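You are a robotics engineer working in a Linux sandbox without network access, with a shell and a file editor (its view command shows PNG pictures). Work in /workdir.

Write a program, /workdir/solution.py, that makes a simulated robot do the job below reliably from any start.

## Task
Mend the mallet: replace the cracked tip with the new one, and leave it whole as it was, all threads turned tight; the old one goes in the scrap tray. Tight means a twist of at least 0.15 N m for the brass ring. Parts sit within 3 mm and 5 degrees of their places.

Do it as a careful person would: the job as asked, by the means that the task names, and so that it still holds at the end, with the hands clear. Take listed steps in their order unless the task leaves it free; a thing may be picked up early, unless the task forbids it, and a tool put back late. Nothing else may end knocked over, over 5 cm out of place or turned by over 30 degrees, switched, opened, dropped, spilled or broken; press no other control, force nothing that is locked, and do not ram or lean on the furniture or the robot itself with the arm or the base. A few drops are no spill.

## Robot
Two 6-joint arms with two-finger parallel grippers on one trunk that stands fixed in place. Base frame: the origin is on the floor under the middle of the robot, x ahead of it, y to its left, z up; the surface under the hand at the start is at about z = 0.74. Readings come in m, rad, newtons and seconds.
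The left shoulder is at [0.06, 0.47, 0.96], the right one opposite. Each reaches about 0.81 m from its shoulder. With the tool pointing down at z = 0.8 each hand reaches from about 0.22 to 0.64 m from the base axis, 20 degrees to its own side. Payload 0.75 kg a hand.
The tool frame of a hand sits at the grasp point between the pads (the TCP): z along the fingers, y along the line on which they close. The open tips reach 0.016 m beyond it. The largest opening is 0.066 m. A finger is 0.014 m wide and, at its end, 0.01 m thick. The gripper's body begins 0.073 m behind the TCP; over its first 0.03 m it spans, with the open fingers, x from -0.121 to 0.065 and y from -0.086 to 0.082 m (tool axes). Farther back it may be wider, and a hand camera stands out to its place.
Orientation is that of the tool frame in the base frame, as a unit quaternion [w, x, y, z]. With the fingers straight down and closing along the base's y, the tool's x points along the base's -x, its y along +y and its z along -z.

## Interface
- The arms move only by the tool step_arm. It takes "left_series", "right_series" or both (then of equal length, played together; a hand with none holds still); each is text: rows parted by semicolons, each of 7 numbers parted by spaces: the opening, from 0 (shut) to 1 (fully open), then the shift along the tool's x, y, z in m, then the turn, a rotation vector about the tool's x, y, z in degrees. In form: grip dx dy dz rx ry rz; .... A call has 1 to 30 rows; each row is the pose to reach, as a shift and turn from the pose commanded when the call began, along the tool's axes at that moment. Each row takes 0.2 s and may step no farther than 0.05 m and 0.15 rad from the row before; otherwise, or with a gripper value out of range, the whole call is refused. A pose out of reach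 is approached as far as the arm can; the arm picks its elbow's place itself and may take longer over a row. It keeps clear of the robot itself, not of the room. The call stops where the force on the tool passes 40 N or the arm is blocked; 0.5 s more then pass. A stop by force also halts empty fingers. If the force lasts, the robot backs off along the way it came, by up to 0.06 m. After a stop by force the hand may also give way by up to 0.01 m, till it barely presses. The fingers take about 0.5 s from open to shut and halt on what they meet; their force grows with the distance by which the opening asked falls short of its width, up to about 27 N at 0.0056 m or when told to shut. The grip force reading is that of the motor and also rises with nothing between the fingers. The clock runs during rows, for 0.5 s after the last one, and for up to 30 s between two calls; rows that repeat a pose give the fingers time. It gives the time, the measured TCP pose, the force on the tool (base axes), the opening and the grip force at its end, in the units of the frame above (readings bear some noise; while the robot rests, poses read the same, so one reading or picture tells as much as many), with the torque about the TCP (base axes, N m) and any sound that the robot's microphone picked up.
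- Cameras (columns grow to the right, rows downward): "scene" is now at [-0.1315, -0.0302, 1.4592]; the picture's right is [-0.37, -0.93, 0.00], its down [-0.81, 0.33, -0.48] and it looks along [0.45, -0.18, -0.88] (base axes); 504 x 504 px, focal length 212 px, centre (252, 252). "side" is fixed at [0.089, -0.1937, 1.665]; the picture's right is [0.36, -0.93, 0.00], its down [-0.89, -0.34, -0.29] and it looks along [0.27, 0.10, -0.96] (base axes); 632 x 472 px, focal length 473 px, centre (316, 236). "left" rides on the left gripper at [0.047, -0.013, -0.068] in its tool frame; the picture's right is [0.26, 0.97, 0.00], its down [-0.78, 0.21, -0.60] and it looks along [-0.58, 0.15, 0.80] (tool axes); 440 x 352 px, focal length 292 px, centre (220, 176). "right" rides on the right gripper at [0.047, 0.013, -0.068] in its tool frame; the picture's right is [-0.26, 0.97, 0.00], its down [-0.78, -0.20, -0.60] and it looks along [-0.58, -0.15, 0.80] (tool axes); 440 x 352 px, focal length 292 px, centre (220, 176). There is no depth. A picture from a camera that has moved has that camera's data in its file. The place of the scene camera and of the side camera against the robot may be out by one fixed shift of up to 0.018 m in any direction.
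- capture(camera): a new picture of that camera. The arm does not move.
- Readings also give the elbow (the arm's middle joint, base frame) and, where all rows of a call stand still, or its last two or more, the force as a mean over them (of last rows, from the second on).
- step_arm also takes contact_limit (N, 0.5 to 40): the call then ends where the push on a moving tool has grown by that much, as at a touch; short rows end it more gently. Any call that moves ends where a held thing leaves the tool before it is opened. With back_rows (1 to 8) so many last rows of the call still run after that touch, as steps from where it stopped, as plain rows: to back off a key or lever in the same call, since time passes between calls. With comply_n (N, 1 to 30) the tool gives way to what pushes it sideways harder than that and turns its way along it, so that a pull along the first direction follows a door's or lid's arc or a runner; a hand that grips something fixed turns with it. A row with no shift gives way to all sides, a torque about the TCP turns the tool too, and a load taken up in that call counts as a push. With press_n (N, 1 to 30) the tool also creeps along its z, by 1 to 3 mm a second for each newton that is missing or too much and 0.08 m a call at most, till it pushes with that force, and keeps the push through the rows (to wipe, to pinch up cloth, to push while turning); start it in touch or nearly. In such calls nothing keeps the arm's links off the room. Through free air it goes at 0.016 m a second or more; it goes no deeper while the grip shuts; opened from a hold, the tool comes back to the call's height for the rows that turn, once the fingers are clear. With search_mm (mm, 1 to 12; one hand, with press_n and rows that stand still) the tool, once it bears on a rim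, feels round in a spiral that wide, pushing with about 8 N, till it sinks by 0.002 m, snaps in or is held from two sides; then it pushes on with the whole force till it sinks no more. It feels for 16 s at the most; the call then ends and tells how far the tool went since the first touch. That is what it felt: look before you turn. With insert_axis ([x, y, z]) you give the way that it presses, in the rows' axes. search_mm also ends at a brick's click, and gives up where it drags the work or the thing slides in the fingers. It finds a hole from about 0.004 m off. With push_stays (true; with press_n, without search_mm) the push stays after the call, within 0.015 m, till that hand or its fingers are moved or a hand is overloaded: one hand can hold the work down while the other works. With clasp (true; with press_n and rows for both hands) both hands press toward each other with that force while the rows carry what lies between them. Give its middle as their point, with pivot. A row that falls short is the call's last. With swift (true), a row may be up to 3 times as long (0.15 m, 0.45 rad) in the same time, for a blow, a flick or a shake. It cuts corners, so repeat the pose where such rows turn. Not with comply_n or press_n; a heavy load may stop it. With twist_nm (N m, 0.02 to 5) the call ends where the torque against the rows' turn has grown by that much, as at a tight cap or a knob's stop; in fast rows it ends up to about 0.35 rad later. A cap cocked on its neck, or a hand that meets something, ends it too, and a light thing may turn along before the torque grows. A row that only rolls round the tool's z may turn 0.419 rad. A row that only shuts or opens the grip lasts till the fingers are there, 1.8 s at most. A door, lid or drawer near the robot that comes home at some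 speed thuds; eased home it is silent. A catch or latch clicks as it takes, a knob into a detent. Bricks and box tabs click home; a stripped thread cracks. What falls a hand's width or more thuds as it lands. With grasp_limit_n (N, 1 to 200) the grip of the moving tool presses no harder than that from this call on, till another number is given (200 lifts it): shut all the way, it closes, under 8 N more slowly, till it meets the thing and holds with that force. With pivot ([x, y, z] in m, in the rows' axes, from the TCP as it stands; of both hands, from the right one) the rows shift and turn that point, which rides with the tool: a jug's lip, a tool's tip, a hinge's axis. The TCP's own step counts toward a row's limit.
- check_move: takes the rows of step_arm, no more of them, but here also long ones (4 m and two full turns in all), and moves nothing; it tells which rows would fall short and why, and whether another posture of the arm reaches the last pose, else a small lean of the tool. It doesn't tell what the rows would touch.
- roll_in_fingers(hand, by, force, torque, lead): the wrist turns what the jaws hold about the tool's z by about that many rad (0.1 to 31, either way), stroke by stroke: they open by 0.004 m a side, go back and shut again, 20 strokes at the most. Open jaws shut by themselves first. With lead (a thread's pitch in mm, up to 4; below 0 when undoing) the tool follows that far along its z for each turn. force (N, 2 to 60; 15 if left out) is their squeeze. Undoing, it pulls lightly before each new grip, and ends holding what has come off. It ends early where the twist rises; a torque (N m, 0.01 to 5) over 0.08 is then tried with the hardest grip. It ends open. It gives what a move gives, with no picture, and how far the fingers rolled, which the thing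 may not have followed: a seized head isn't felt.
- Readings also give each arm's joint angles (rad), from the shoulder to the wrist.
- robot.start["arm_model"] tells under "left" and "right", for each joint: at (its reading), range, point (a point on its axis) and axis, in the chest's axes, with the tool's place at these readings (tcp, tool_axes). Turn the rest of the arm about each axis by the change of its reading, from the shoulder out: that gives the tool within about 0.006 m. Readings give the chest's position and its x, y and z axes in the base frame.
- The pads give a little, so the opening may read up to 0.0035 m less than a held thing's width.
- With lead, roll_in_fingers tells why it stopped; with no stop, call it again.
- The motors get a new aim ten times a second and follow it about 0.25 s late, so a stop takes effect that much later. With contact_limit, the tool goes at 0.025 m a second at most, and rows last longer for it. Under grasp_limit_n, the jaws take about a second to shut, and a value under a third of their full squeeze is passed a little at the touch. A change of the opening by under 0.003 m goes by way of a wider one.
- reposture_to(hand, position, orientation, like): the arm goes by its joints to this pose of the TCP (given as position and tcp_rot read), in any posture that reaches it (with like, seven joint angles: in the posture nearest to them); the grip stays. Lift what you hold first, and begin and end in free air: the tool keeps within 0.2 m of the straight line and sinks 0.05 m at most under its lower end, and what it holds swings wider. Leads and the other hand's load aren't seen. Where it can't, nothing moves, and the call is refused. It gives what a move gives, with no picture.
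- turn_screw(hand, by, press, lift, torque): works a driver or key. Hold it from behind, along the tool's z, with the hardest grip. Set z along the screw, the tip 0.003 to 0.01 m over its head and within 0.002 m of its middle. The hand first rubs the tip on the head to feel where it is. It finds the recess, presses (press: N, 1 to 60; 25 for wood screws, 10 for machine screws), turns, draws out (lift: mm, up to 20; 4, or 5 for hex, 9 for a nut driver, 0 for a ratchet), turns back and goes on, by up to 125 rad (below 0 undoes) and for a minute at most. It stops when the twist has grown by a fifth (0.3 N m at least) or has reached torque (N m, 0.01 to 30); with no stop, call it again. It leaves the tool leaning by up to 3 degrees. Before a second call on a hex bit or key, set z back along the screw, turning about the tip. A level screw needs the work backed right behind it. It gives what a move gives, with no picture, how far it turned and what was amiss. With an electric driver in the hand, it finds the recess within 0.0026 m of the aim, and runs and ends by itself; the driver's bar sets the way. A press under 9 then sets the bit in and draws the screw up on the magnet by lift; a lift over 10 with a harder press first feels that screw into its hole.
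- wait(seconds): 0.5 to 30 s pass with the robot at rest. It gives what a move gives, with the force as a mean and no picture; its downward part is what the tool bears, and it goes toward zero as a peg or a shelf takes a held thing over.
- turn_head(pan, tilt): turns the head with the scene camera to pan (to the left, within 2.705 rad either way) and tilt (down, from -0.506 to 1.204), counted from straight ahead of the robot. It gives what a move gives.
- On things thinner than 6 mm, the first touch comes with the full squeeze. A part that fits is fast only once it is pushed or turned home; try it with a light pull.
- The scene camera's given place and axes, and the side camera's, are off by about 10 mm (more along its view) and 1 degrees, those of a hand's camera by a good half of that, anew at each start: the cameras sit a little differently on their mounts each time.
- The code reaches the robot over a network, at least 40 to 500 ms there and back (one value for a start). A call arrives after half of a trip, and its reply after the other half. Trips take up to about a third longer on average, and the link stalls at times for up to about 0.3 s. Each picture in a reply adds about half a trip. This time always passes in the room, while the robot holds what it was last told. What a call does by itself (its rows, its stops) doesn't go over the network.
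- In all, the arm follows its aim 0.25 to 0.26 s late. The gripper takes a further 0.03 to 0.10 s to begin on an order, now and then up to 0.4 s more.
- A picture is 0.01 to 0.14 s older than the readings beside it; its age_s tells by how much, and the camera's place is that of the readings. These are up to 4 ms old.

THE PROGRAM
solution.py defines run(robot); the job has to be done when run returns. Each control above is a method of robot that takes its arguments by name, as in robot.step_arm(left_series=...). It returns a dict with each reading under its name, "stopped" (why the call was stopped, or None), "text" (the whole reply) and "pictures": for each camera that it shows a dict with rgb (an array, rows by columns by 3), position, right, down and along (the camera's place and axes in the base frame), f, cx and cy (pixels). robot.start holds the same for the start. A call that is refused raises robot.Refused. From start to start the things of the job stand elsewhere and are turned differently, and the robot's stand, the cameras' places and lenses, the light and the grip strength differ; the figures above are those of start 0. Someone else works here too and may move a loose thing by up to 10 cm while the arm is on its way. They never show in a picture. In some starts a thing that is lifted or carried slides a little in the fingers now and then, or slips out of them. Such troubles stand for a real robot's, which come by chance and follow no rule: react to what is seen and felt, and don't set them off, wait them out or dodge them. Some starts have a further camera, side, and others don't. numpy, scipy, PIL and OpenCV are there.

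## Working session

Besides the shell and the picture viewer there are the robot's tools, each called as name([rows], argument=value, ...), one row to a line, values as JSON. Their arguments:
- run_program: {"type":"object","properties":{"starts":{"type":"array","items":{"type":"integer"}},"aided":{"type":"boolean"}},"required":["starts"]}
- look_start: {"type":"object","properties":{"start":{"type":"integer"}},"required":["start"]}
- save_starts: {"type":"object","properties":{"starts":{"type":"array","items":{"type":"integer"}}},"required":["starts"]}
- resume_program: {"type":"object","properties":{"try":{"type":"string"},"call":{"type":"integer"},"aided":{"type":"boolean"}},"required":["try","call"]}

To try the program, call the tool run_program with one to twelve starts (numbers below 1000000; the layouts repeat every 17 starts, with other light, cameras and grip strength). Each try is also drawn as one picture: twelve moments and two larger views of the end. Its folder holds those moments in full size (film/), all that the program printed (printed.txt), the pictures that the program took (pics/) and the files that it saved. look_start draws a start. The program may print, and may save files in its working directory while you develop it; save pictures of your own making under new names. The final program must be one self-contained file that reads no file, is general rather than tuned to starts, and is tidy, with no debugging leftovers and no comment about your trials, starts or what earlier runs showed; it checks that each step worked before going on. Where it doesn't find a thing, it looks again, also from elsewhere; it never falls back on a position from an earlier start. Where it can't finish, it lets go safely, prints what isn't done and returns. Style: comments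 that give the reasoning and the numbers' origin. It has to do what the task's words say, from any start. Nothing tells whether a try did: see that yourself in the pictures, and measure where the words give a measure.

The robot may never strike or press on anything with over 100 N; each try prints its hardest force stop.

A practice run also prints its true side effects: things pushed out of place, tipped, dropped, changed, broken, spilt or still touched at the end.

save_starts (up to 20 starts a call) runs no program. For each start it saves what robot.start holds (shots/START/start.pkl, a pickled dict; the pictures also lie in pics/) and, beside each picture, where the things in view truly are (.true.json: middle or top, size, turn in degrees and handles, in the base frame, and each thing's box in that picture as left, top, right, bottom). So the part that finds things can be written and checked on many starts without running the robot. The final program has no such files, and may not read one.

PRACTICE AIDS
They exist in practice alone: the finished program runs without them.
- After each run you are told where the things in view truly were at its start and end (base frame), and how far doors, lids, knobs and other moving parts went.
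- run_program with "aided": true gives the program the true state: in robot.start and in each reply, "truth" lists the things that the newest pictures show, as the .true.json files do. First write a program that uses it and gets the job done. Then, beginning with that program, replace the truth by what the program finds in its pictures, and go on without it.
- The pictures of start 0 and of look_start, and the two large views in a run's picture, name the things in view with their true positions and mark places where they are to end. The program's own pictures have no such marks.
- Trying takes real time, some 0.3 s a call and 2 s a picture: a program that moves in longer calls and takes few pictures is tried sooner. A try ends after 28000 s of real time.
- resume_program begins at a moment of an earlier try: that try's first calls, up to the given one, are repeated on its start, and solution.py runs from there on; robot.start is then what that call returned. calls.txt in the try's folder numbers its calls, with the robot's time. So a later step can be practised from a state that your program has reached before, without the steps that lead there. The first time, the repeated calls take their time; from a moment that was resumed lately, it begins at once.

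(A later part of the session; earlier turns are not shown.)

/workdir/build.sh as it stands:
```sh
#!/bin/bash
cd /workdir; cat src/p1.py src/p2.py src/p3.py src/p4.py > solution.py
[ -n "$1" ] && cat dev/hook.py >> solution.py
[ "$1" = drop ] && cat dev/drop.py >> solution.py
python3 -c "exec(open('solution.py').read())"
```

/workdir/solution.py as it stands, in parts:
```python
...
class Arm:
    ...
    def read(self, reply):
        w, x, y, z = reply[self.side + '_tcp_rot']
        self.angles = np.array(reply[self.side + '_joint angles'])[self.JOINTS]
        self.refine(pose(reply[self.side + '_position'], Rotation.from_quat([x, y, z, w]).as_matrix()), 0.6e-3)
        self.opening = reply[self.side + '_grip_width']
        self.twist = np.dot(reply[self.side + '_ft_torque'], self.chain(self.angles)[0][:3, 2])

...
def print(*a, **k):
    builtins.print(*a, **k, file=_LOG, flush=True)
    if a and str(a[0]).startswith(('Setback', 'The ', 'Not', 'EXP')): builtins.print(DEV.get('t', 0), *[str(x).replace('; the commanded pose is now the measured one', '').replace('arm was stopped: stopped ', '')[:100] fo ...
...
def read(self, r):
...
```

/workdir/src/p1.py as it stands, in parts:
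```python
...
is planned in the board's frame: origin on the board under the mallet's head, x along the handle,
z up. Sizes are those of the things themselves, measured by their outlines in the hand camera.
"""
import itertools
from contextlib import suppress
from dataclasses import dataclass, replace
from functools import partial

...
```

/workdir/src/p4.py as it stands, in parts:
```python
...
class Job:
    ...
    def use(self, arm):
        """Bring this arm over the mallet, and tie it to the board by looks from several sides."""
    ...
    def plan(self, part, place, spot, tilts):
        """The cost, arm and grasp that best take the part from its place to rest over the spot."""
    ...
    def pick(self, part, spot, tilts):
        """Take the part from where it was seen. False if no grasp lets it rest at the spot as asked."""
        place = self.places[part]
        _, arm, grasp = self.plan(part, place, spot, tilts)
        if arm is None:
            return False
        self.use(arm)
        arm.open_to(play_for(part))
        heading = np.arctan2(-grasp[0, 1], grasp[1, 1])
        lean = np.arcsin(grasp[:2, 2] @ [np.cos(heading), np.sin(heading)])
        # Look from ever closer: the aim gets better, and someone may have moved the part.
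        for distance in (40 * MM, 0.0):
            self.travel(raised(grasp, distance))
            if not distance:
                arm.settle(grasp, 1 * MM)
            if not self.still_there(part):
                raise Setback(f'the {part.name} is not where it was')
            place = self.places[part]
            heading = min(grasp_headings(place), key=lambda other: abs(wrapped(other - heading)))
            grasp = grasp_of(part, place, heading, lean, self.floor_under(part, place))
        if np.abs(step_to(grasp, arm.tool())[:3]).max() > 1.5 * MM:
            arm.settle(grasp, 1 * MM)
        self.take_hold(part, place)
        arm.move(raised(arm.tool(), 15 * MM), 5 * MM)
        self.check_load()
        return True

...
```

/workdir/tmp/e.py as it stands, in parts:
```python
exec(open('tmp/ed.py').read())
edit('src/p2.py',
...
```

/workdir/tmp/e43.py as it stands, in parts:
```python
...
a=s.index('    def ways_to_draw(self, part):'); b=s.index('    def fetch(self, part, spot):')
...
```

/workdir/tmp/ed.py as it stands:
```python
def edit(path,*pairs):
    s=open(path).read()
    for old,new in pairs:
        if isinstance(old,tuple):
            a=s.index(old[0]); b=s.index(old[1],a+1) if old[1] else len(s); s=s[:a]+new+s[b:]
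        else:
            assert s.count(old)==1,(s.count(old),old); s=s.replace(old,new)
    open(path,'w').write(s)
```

run_program(starts=[400,401,402,403,404,405,406,407,408,409,410,411], aided=true)

```text
start 400: the program ran to its end; ended at 749 s after 322 calls; force stops 0; side effects: none; picture: runs/035_start400/film.png
truly, at the start (base frame, m): tip middle [0.302, -0.046, 0.76], turned -59.0 degrees; brass ring middle [0.41, 0.02, 0.805], turned -90.0 degrees; cracked tip middle [0.41, 0.02, 0.813], turned -90.0 degrees; scrap tray top [0.39, 0.13, 0.752], turned -90.0 degrees; mallet middle [0.41, -0.067, 0.777], turned -90.0 degrees; mallet work board middle [0.43, -0.02, 0.765], turned -90.0 degrees; scrap tray middle [0.39, 0.13, 0.759], turned -90.0 degrees
truly, at the end (base frame, m): tip middle [0.411, 0.019, 0.813], turned -107.0 degrees; brass ring middle [0.411, 0.019, 0.805], turned -74.0 degrees; cracked tip middle [0.399, 0.129, 0.764], turned -39.0 degrees; scrap tray top [0.39, 0.13, 0.752], turned -90.0 degrees; folded yellow t-shirt middle [0.42, -0.505, 0.771], turned -89.0 degrees; folded yellow t-shirt middle [0.43, -0.5, 0.75], turned -91.0 degrees; black two-by-four brick middle [0.42, 0.579, 0.746], turned -88.0 degrees; black two-by-four brick middle [0.323, 0.612, 0.746], turned -90.0 degrees; black two-by-four brick middle [0.374, 0.614, 0.746], turned 88.0 degrees; scrap tray middle [0.39, 0.13, 0.759], turned -90.0 degrees; black two-by-four brick middle [0.425, 0.645, 0.746], turned 86.0 degrees; black two-by-six brick middle [0.324, 0.688, 0.746], turned 92.0 degrees; black two-by-six brick middle [0.374, 0.691, 0.746], turned -91.0 degrees
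367.1 Setback: the brass ring is not where it was.
425.9 Setback: the left in row 8 (left hand): the held thing left the tool.
493.4 Setback: the left in row 8 (left hand): the held thing left the tool.
748.4 The mallet is mended; the ring bore a twist of 0.48 N m by the reading.

start 401: the program ran to its end; ended at 668 s after 339 calls; force stops 0; side effects: none; picture: runs/035_start401/film.png
truly, at the start (base frame, m): tip middle [0.471, -0.06, 0.76], turned -59.0 degrees; brass ring middle [0.41, 0.02, 0.805], turned -90.0 degrees; cracked tip middle [0.41, 0.02, 0.813], turned -90.0 degrees; scrap tray top [0.494, 0.069, 0.752], turned -7.0 degrees; mallet middle [0.41, -0.067, 0.777], turned -90.0 degrees; mallet work board middle [0.43, -0.02, 0.765], turned -90.0 degrees; scrap tray middle [0.494, 0.069, 0.759], turned -7.0 degrees; mallet leaflet middle [0.726, -0.121, 0.873], turned -89.0 degrees; folded yellow t-shirt middle [0.42, -0.505, 0.771], turned -89.0 degrees
truly, at the end (base frame, m): tip middle [0.411, 0.019, 0.813], turned -153.0 degrees; brass ring middle [0.411, 0.019, 0.805], turned -59.0 degrees; cracked tip middle [0.504, 0.066, 0.764], turned 146.0 degrees; scrap tray top [0.494, 0.069, 0.752], turned -7.0 degrees; folded yellow t-shirt middle [0.42, -0.505, 0.771], turned -89.0 degrees; folded yellow t-shirt middle [0.43, -0.501, 0.75], turned -91.0 degrees; black two-by-four brick middle [0.42, 0.579, 0.746], turned -88.0 degrees; black two-by-four brick middle [0.324, 0.612, 0.746], turned -90.0 degrees; black two-by-four brick middle [0.374, 0.614, 0.746], turned 88.0 degrees; black two-by-four brick middle [0.426, 0.645, 0.746], turned 86.0 degrees; black two-by-six brick middle [0.324, 0.688, 0.746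], turned 92.0 degrees; black two-by-six brick middle [0.374, 0.691, 0.746], turned -91.0 degrees
313.5 Setback: there is no room to set the new tip down.
370.5 Setback: the new tip is not where it was.
668.4 The mallet is mended; the ring bore a twist of 0.45 N m by the reading.

start 402: the program ran to its end; ended at 590 s after 315 calls; force stops 0; side effects: none; picture: runs/035_start402/film.png
truly, at the start (base frame, m): tip middle [0.359, -0.108, 0.76], turned 99.0 degrees; brass ring middle [0.46, -0.03, 0.805], turned -90.0 degrees; cracked tip middle [0.46, -0.03, 0.813], turned -90.0 degrees; scrap tray top [0.487, 0.065, 0.752], turned 135.0 degrees; scrap tray middle [0.487, 0.065, 0.759], turned 135.0 degrees; mallet middle [0.46, -0.117, 0.777], turned -90.0 degrees; mallet work board middle [0.48, -0.07, 0.765], turned -90.0 degrees; folded yellow t-shirt middle [0.47, -0.555, 0.771], turned -89.0 degrees; folded yellow t-shirt middle [0.48, -0.551, 0.75], turned -91.0 degrees; black two-by-four brick middle [0.47, 0.529, 0.746], turned -88.0 degrees
truly, at the end (base frame, m): tip middle [0.46, -0.029, 0.813], turned 81.0 degrees; brass ring middle [0.46, -0.03, 0.805], turned -42.0 degrees; cracked tip middle [0.493, 0.064, 0.764], turned -6.0 degrees; scrap tray top [0.487, 0.066, 0.752], turned 135.0 degrees; folded yellow t-shirt middle [0.47, -0.555, 0.771], turned -89.0 degrees; black two-by-four brick middle [0.374, 0.562, 0.746], turned -90.0 degrees; black two-by-four brick middle [0.424, 0.564, 0.746], turned 88.0 degrees; black two-by-four brick middle [0.47, 0.529, 0.746], turned -88.0 degrees; folded yellow t-shirt middle [0.48, -0.551, 0.75], turned -91.0 degrees; black two-by-six brick middle [0.374, 0.638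, 0.746], turned 92.0 degrees; black two-by-four brick middle [0.476, 0.595, 0.746], turned 86.0 degrees; black two-by-six brick middle [0.424, 0.641, 0.746], turned -91.0 degrees; mallet middle [0.46, -0.116, 0.777], turned -90.0 degrees
221.8 Setback: the cracked tip is not where it was.
589.8 The mallet is mended; the ring bore a twist of 0.44 N m by the reading.

start 403: the program ran to its end; ended at 656 s after 311 calls; force stops 0; side effects: none; picture: runs/035_start403/film.png
truly, at the start (base frame, m): tip middle [0.277, -0.103, 0.76], turned 81.0 degrees; brass ring middle [0.36, -0.13, 0.805], turned -90.0 degrees; cracked tip middle [0.36, -0.13, 0.813], turned -90.0 degrees; scrap tray top [0.34, -0.02, 0.752], turned -90.0 degrees; scrap tray middle [0.34, -0.02, 0.759], turned -90.0 degrees; mallet middle [0.36, -0.217, 0.777], turned -90.0 degrees; mallet work board middle [0.38, -0.17, 0.765], turned -90.0 degrees; folded yellow t-shirt middle [0.37, -0.655, 0.771], turned -89.0 degrees; mallet leaflet middle [0.699, -0.266, 0.873], turned -103.0 degrees; folded yellow t-shirt middle [0.38, -0.651, 0.75], turned -91.0 degrees
truly, at the end (base frame, m): tip middle [0.36, -0.13, 0.813], turned 50.0 degrees; brass ring middle [0.36, -0.13, 0.805], turned -91.0 degrees; cracked tip middle [0.347, -0.021, 0.764], turned -79.0 degrees; scrap tray top [0.34, -0.02, 0.752], turned -90.0 degrees; black two-by-four brick middle [0.37, 0.429, 0.746], turned -88.0 degrees; black two-by-four brick middle [0.324, 0.464, 0.746], turned 88.0 degrees; black two-by-four brick middle [0.274, 0.462, 0.746], turned -90.0 degrees; black two-by-four brick middle [0.376, 0.495, 0.746], turned 86.0 degrees; black two-by-six brick middle [0.324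, 0.541, 0.746], turned -91.0 degrees; black two-by-six brick middle [0.274, 0.538, 0.746], turned 92.0 degrees; mallet middle [0.36, -0.216, 0.777], turned -90.0 degrees; folded yellow t-shirt middle [0.37, -0.655, 0.771], turned -89.0 degrees; mallet work board middle [0.38, -0.17, 0.765], turned -90.0 degrees; folded yellow t-shirt middle [0.38, -0.651, 0.75], turned -91.0 degrees; white base plate middle [0.33, 0.679, 0.742], turned -88.0 degrees
386.0 Setback: the right in row 8 (right hand): the held thing left the tool.
655.9 The mallet is mended; the ring bore a twist of 0.55 N m by the reading.

start 404: the program ran to its end; ended at 514 s after 268 calls; force stops 0; side effects: none; picture: runs/035_start404/film.png
truly, at the start (base frame, m): tip middle [0.313, -0.058, 0.76], turned -85.0 degrees; brass ring middle [0.41, 0.02, 0.805], turned -90.0 degrees; cracked tip middle [0.41, 0.02, 0.813], turned -90.0 degrees; scrap tray top [0.431, 0.104, 0.752], turned -22.0 degrees; mallet middle [0.41, -0.067, 0.777], turned -90.0 degrees; mallet work board middle [0.43, -0.02, 0.765], turned -90.0 degrees; scrap tray middle [0.431, 0.104, 0.759], turned -22.0 degrees
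truly, at the end (base frame, m): tip middle [0.412, 0.018, 0.813], turned -129.0 degrees; brass ring middle [0.412, 0.019, 0.805], turned -58.0 degrees; cracked tip middle [0.439, 0.102, 0.764], turned -14.0 degrees; scrap tray top [0.433, 0.103, 0.752], turned -22.0 degrees; folded yellow t-shirt middle [0.42, -0.505, 0.771], turned -89.0 degrees; folded yellow t-shirt middle [0.43, -0.5, 0.75], turned -91.0 degrees; black two-by-four brick middle [0.42, 0.579, 0.746], turned -88.0 degrees; black two-by-four brick middle [0.323, 0.612, 0.746], turned -90.0 degrees; black two-by-four brick middle [0.374, 0.614, 0.746], turned 88.0 degrees; black two-by-four brick middle [0.425, 0.645, 0.746], turned 86.0 degrees; black two-by-six brick middle [0.324, 0.688, 0.746], turned 92.0 degrees; black two-by-six brick middle [0.374, 0.691, 0.746], turned -91.0 degrees; scrap tray middle [0.433, 0.103, 0.759], turned -22.0 degrees
513.8 The mallet is mended; the ring bore a twist of 0.55 N m by the reading.

start 405: the program ran to its end; ended at 648 s after 280 calls; force stops 0; side effects: none; picture: runs/035_start405/film.png
truly, at the start (base frame, m): tip middle [0.332, -0.045, 0.76], turned -112.0 degrees; brass ring middle [0.41, -0.03, 0.805], turned -90.0 degrees; cracked tip middle [0.41, -0.03, 0.813], turned -90.0 degrees; scrap tray top [0.416, 0.057, 0.752], turned 76.0 degrees; mallet middle [0.41, -0.117, 0.777], turned -90.0 degrees; mallet work board middle [0.43, -0.07, 0.765], turned -90.0 degrees; scrap tray middle [0.416, 0.057, 0.759], turned 76.0 degrees; mallet leaflet middle [0.722, -0.174, 0.873], turned -103.0 degrees; folded yellow t-shirt middle [0.42, -0.555, 0.771], turned -89.0 degrees
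truly, at the end (base frame, m): tip middle [0.409, -0.034, 0.813], turned -67.0 degrees; brass ring middle [0.409, -0.034, 0.805], turned -94.0 degrees; cracked tip middle [0.422, 0.055, 0.764], turned -75.0 degrees; scrap tray top [0.414, 0.054, 0.752], turned 77.0 degrees; folded yellow t-shirt middle [0.42, -0.555, 0.771], turned -89.0 degrees; black two-by-four brick middle [0.324, 0.562, 0.746], turned -90.0 degrees; black two-by-four brick middle [0.42, 0.529, 0.746], turned -88.0 degrees; folded yellow t-shirt middle [0.43, -0.551, 0.75], turned -91.0 degrees; black two-by-four brick middle [0.374, 0.564, 0.746], turned 88.0 degrees; black two-by-four brick middle [0.426, 0.595, 0.746], turned 86.0 degrees; black two-by-six brick middle [0.324, 0.638, 0.746], turned 92.0 degrees; black two-by-six brick middle [0.374, 0.641, 0.746], turned -91.0 degrees; mallet middle [0.41, -0.12, 0.777], turned -90.0 degrees
647.6 The mallet is mended; the ring bore a twist of 0.46 N m by the reading.

start 406: the program ran to its end; ended at 657 s after 339 calls; force stops 0; side effects: none; picture: runs/035_start406/film.png
truly, at the start (base frame, m): tip middle [0.272, -0.032, 0.751], turned -97.0 degrees; brass ring middle [0.41, 0.02, 0.805], turned -90.0 degrees; cracked tip middle [0.41, 0.02, 0.813], turned -90.0 degrees; scrap tray top [0.453, 0.104, 0.752], turned -19.0 degrees; mallet middle [0.41, -0.067, 0.777], turned -90.0 degrees; scrap tray middle [0.453, 0.104, 0.759], turned -19.0 degrees; mallet work board middle [0.43, -0.02, 0.765], turned -90.0 degrees; folded yellow t-shirt middle [0.42, -0.505, 0.771], turned -89.0 degrees
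truly, at the end (base frame, m): tip middle [0.409, 0.021, 0.813], turned 48.0 degrees; brass ring middle [0.41, 0.021, 0.805], turned -75.0 degrees; cracked tip middle [0.458, 0.105, 0.764], turned 3.0 degrees; scrap tray top [0.452, 0.105, 0.752], turned -19.0 degrees; folded yellow t-shirt middle [0.42, -0.505, 0.771], turned -89.0 degrees; folded yellow t-shirt middle [0.43, -0.501, 0.75], turned -91.0 degrees; black two-by-four brick middle [0.42, 0.579, 0.746], turned -88.0 degrees; black two-by-four brick middle [0.324, 0.612, 0.746], turned -90.0 degrees; black two-by-four brick middle [0.374, 0.614, 0.746], turned 88.0 degrees; black two-by-four brick middle [0.426, 0.645, 0.746], turned 86.0 degrees; black two-by-six brick middle [0.324, 0.688, 0.746], turned 92.0 degrees; black two-by-six brick middle [0.374, 0.691, 0.746], turned -91.0 degrees; scrap tray middle [0.452, 0.105, 0.759], turned -19.0 degrees
394.5 Setback: the left in row 7 (left hand): the held thing left the tool.
444.2 Setback: the left in row 1 (left hand): the held thing left the tool.
657.1 The mallet is mended; the ring bore a twist of 0.47 N m by the reading.

start 407: the program ran to its end; ended at 594 s after 302 calls; force stops 0; side effects: none; picture: runs/035_start407/film.png
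truly, at the start (base frame, m): tip middle [0.47, -0.037, 0.76], turned 42.0 degrees; brass ring middle [0.41, 0.02, 0.805], turned -90.0 degrees; cracked tip middle [0.41, 0.02, 0.813], turned -90.0 degrees; scrap tray top [0.486, 0.075, 0.752], turned 93.0 degrees; mallet middle [0.41, -0.067, 0.777], turned -90.0 degrees; scrap tray middle [0.486, 0.075, 0.759], turned 93.0 degrees; mallet work board middle [0.43, -0.02, 0.765], turned -90.0 degrees
truly, at the end (base frame, m): tip middle [0.41, 0.021, 0.813], turned 24.0 degrees; brass ring middle [0.41, 0.021, 0.805], turned 13.0 degrees; cracked tip middle [0.493, 0.077, 0.764], turned 152.0 degrees; scrap tray top [0.486, 0.075, 0.752], turned 92.0 degrees; folded yellow t-shirt middle [0.42, -0.505, 0.771], turned -89.0 degrees; folded yellow t-shirt middle [0.43, -0.5, 0.75], turned -91.0 degrees; black two-by-four brick middle [0.323, 0.612, 0.746], turned -90.0 degrees; black two-by-six brick middle [0.324, 0.688, 0.746], turned 92.0 degrees; black two-by-six brick middle [0.374, 0.691, 0.746], turned -91.0 degrees
281.4 Setback: the new tip is not where it was.
594.1 The mallet is mended; the ring bore a twist of 0.49 N m by the reading.

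start 408: the program ran to its end; ended at 529 s after 251 calls; force stops 0; side effects: none; picture: runs/035_start408/film.png
truly, at the start (base frame, m): tip middle [0.297, -0.254, 0.76], turned 160.0 degrees; brass ring middle [0.36, -0.08, 0.805], turned -90.0 degrees; cracked tip middle [0.36, -0.08, 0.813], turned -90.0 degrees; scrap tray top [0.34, 0.03, 0.752], turned -90.0 degrees; scrap tray middle [0.34, 0.03, 0.759], turned -90.0 degrees; mallet middle [0.36, -0.167, 0.777], turned -90.0 degrees; mallet work board middle [0.38, -0.12, 0.765], turned -90.0 degrees; mallet leaflet middle [0.723, -0.072, 0.873], turned -83.0 degrees
truly, at the end (base frame, m): tip middle [0.361, -0.077, 0.813], turned -155.0 degrees; brass ring middle [0.361, -0.077, 0.805], turned -58.0 degrees; cracked tip middle [0.346, 0.036, 0.764], turned -39.0 degrees; scrap tray top [0.341, 0.032, 0.752], turned -90.0 degrees; black two-by-four brick middle [0.37, 0.479, 0.746], turned -88.0 degrees; black two-by-four brick middle [0.324, 0.514, 0.746], turned 88.0 degrees; black two-by-four brick middle [0.274, 0.512, 0.746], turned -90.0 degrees; black two-by-four brick middle [0.376, 0.545, 0.746], turned 86.0 degrees; folded yellow t-shirt middle [0.37, -0.605, 0.771], turned -89.0 degrees; black two-by-six brick middle [0.324, 0.591, 0.746], turned -91.0 degrees; black two-by-six brick middle [0.274, 0.588, 0.746], turned 92.0 degrees; folded yellow t-shirt middle [0.38, -0.601, 0.75], turned -91.0 degrees; yellow two-by-two brick middle [0.373, 0.603, 0.746], turned 95.0 degrees; mallet middle [0.361, -0.164, 0.777], turned -90.0 degrees; mallet work board middle [0.381, -0.118, 0.765], turned -90.0 degrees
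529.2 The mallet is mended; the ring bore a twist of 0.61 N m by the reading.

start 409: the program ran to its end; ended at 604 s after 261 calls; force stops 0; side effects: none; picture: runs/035_start409/film.png
truly, at the start (base frame, m): tip middle [0.301, -0.074, 0.76], turned -17.0 degrees; brass ring middle [0.36, -0.08, 0.805], turned -90.0 degrees; cracked tip middle [0.36, -0.08, 0.813], turned -90.0 degrees; scrap tray top [0.434, -0.06, 0.752], turned 89.0 degrees; scrap tray middle [0.434, -0.06, 0.759], turned 89.0 degrees; mallet middle [0.36, -0.167, 0.777], turned -90.0 degrees; mallet work board middle [0.38, -0.12, 0.765], turned -90.0 degrees; mallet leaflet middle [0.722, -0.189, 0.873], turned -100.0 degrees; folded yellow t-shirt middle [0.37, -0.605, 0.771], turned -89.0 degrees; folded yellow t-shirt middle [0.38, -0.601, 0.75], turned -91.0 degrees
truly, at the end (base frame, m): tip middle [0.36, -0.08, 0.813], turned 30.0 degrees; brass ring middle [0.36, -0.08, 0.805], turned -73.0 degrees; cracked tip middle [0.445, -0.058, 0.764], turned 58.0 degrees; scrap tray top [0.435, -0.06, 0.752], turned 89.0 degrees; black two-by-four brick middle [0.37, 0.479, 0.746], turned -88.0 degrees; black two-by-four brick middle [0.324, 0.514, 0.746], turned 88.0 degrees; black two-by-four brick middle [0.274, 0.512, 0.746], turned -90.0 degrees; black two-by-four brick middle [0.376, 0.545, 0.746], turned 86.0 degrees; folded yellow t-shirt middle [0.37, -0.605, 0.771], turned -89.0 degrees; black two-by-six brick middle [0.324, 0.591, 0.746], turned -91.0 degrees; black two-by-six brick middle [0.274, 0.588, 0.746], turned 92.0 degrees; folded yellow t-shirt middle [0.38, -0.601, 0.75], turned -91.0 degrees; yellow two-by-two brick middle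 [0.373, 0.603, 0.746], turned 95.0 degrees; mallet middle [0.361, -0.167, 0.777], turned -90.0 degrees; mallet work board middle [0.38, -0.12, 0.765], turned -90.0 degrees
604.0 The mallet is mended; the ring bore a twist of 0.46 N m by the reading.

start 410: the program ran to its end; ended at 619 s after 298 calls; force stops 0; side effects: none; picture: runs/035_start410/film.png
truly, at the start (base frame, m): tip middle [0.271, -0.154, 0.76], turned 100.0 degrees; brass ring middle [0.36, -0.08, 0.805], turned -90.0 degrees; cracked tip middle [0.36, -0.08, 0.813], turned -90.0 degrees; scrap tray top [0.45, -0.058, 0.752], turned -126.0 degrees; mallet middle [0.36, -0.167, 0.777], turned -90.0 degrees; scrap tray middle [0.45, -0.058, 0.759], turned -126.0 degrees; mallet work board middle [0.38, -0.12, 0.765], turned -90.0 degrees; mallet leaflet middle [0.681, -0.222, 0.873], turned -93.0 degrees
truly, at the end (base frame, m): tip middle [0.36, -0.081, 0.813], turned 146.0 degrees; brass ring middle [0.36, -0.08, 0.805], turned -23.0 degrees; cracked tip middle [0.454, -0.058, 0.764], turned 34.0 degrees; scrap tray top [0.45, -0.058, 0.752], turned -126.0 degrees; black two-by-four brick middle [0.37, 0.479, 0.746], turned -88.0 degrees; black two-by-four brick middle [0.324, 0.514, 0.746], turned 88.0 degrees; black two-by-four brick middle [0.274, 0.512, 0.746], turned -90.0 degrees; black two-by-four brick middle [0.376, 0.545, 0.746], turned 86.0 degrees; folded yellow t-shirt middle [0.37, -0.605, 0.771], turned -89.0 degrees; black two-by-six brick middle [0.324, 0.591, 0.746], turned -91.0 degrees; black two-by-six brick middle [0.274, 0.588, 0.746], turned 92.0 degrees; folded yellow t-shirt middle [0.38, -0.601, 0.75], turned -91.0 degrees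; mallet middle [0.36, -0.167, 0.777], turned -90.0 degrees; mallet work board middle [0.38, -0.12, 0.765], turned -90.0 degrees
319.0 Setback: the new tip is not where it was.
618.5 The mallet is mended; the ring bore a twist of 0.48 N m by the reading.

start 411: the program ran to its end; ended at 625 s after 283 calls; force stops 0; side effects: none; picture: runs/035_start411/film.png
truly, at the start (base frame, m): tip middle [0.276, -0.043, 0.76], turned 174.0 degrees; brass ring middle [0.36, 0.02, 0.805], turned -90.0 degrees; cracked tip middle [0.36, 0.02, 0.813], turned -90.0 degrees; scrap tray top [0.447, 0.038, 0.752], turned 177.0 degrees; mallet middle [0.36, -0.067, 0.777], turned -90.0 degrees; mallet work board middle [0.38, -0.02, 0.765], turned -90.0 degrees; scrap tray middle [0.447, 0.038, 0.759], turned 177.0 degrees; mallet leaflet middle [0.651, -0.12, 0.873], turned -98.0 degrees
truly, at the end (base frame, m): tip middle [0.36, 0.018, 0.813], turned -129.0 degrees; brass ring middle [0.361, 0.018, 0.805], turned -65.0 degrees; cracked tip middle [0.455, 0.033, 0.764], turned 156.0 degrees; scrap tray top [0.447, 0.037, 0.752], turned 177.0 degrees; folded yellow t-shirt middle [0.37, -0.505, 0.771], turned -89.0 degrees; folded yellow t-shirt middle [0.38, -0.5, 0.75], turned -91.0 degrees; black two-by-four brick middle [0.37, 0.579, 0.746], turned -88.0 degrees; black two-by-four brick middle [0.324, 0.614, 0.746], turned 88.0 degrees; black two-by-four brick middle [0.273, 0.612, 0.746], turned -90.0 degrees; black two-by-four brick middle [0.375, 0.645, 0.746], turned 86.0 degrees; black two-by-six brick middle [0.274, 0.688, 0.746], turned 92.0 degrees; black two-by-six brick middle [0.324, 0.691, 0.746], turned -91.0 degrees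; yellow two-by-two brick middle [0.373, 0.703, 0.746], turned 95.0 degrees; crumpled yellow t-shirt middle [0.639, -0.487, 0.773]
294.3 Setback: the new tip is not where it was.
624.9 The mallet is mended; the ring bore a twist of 0.52 N m by the reading.
```

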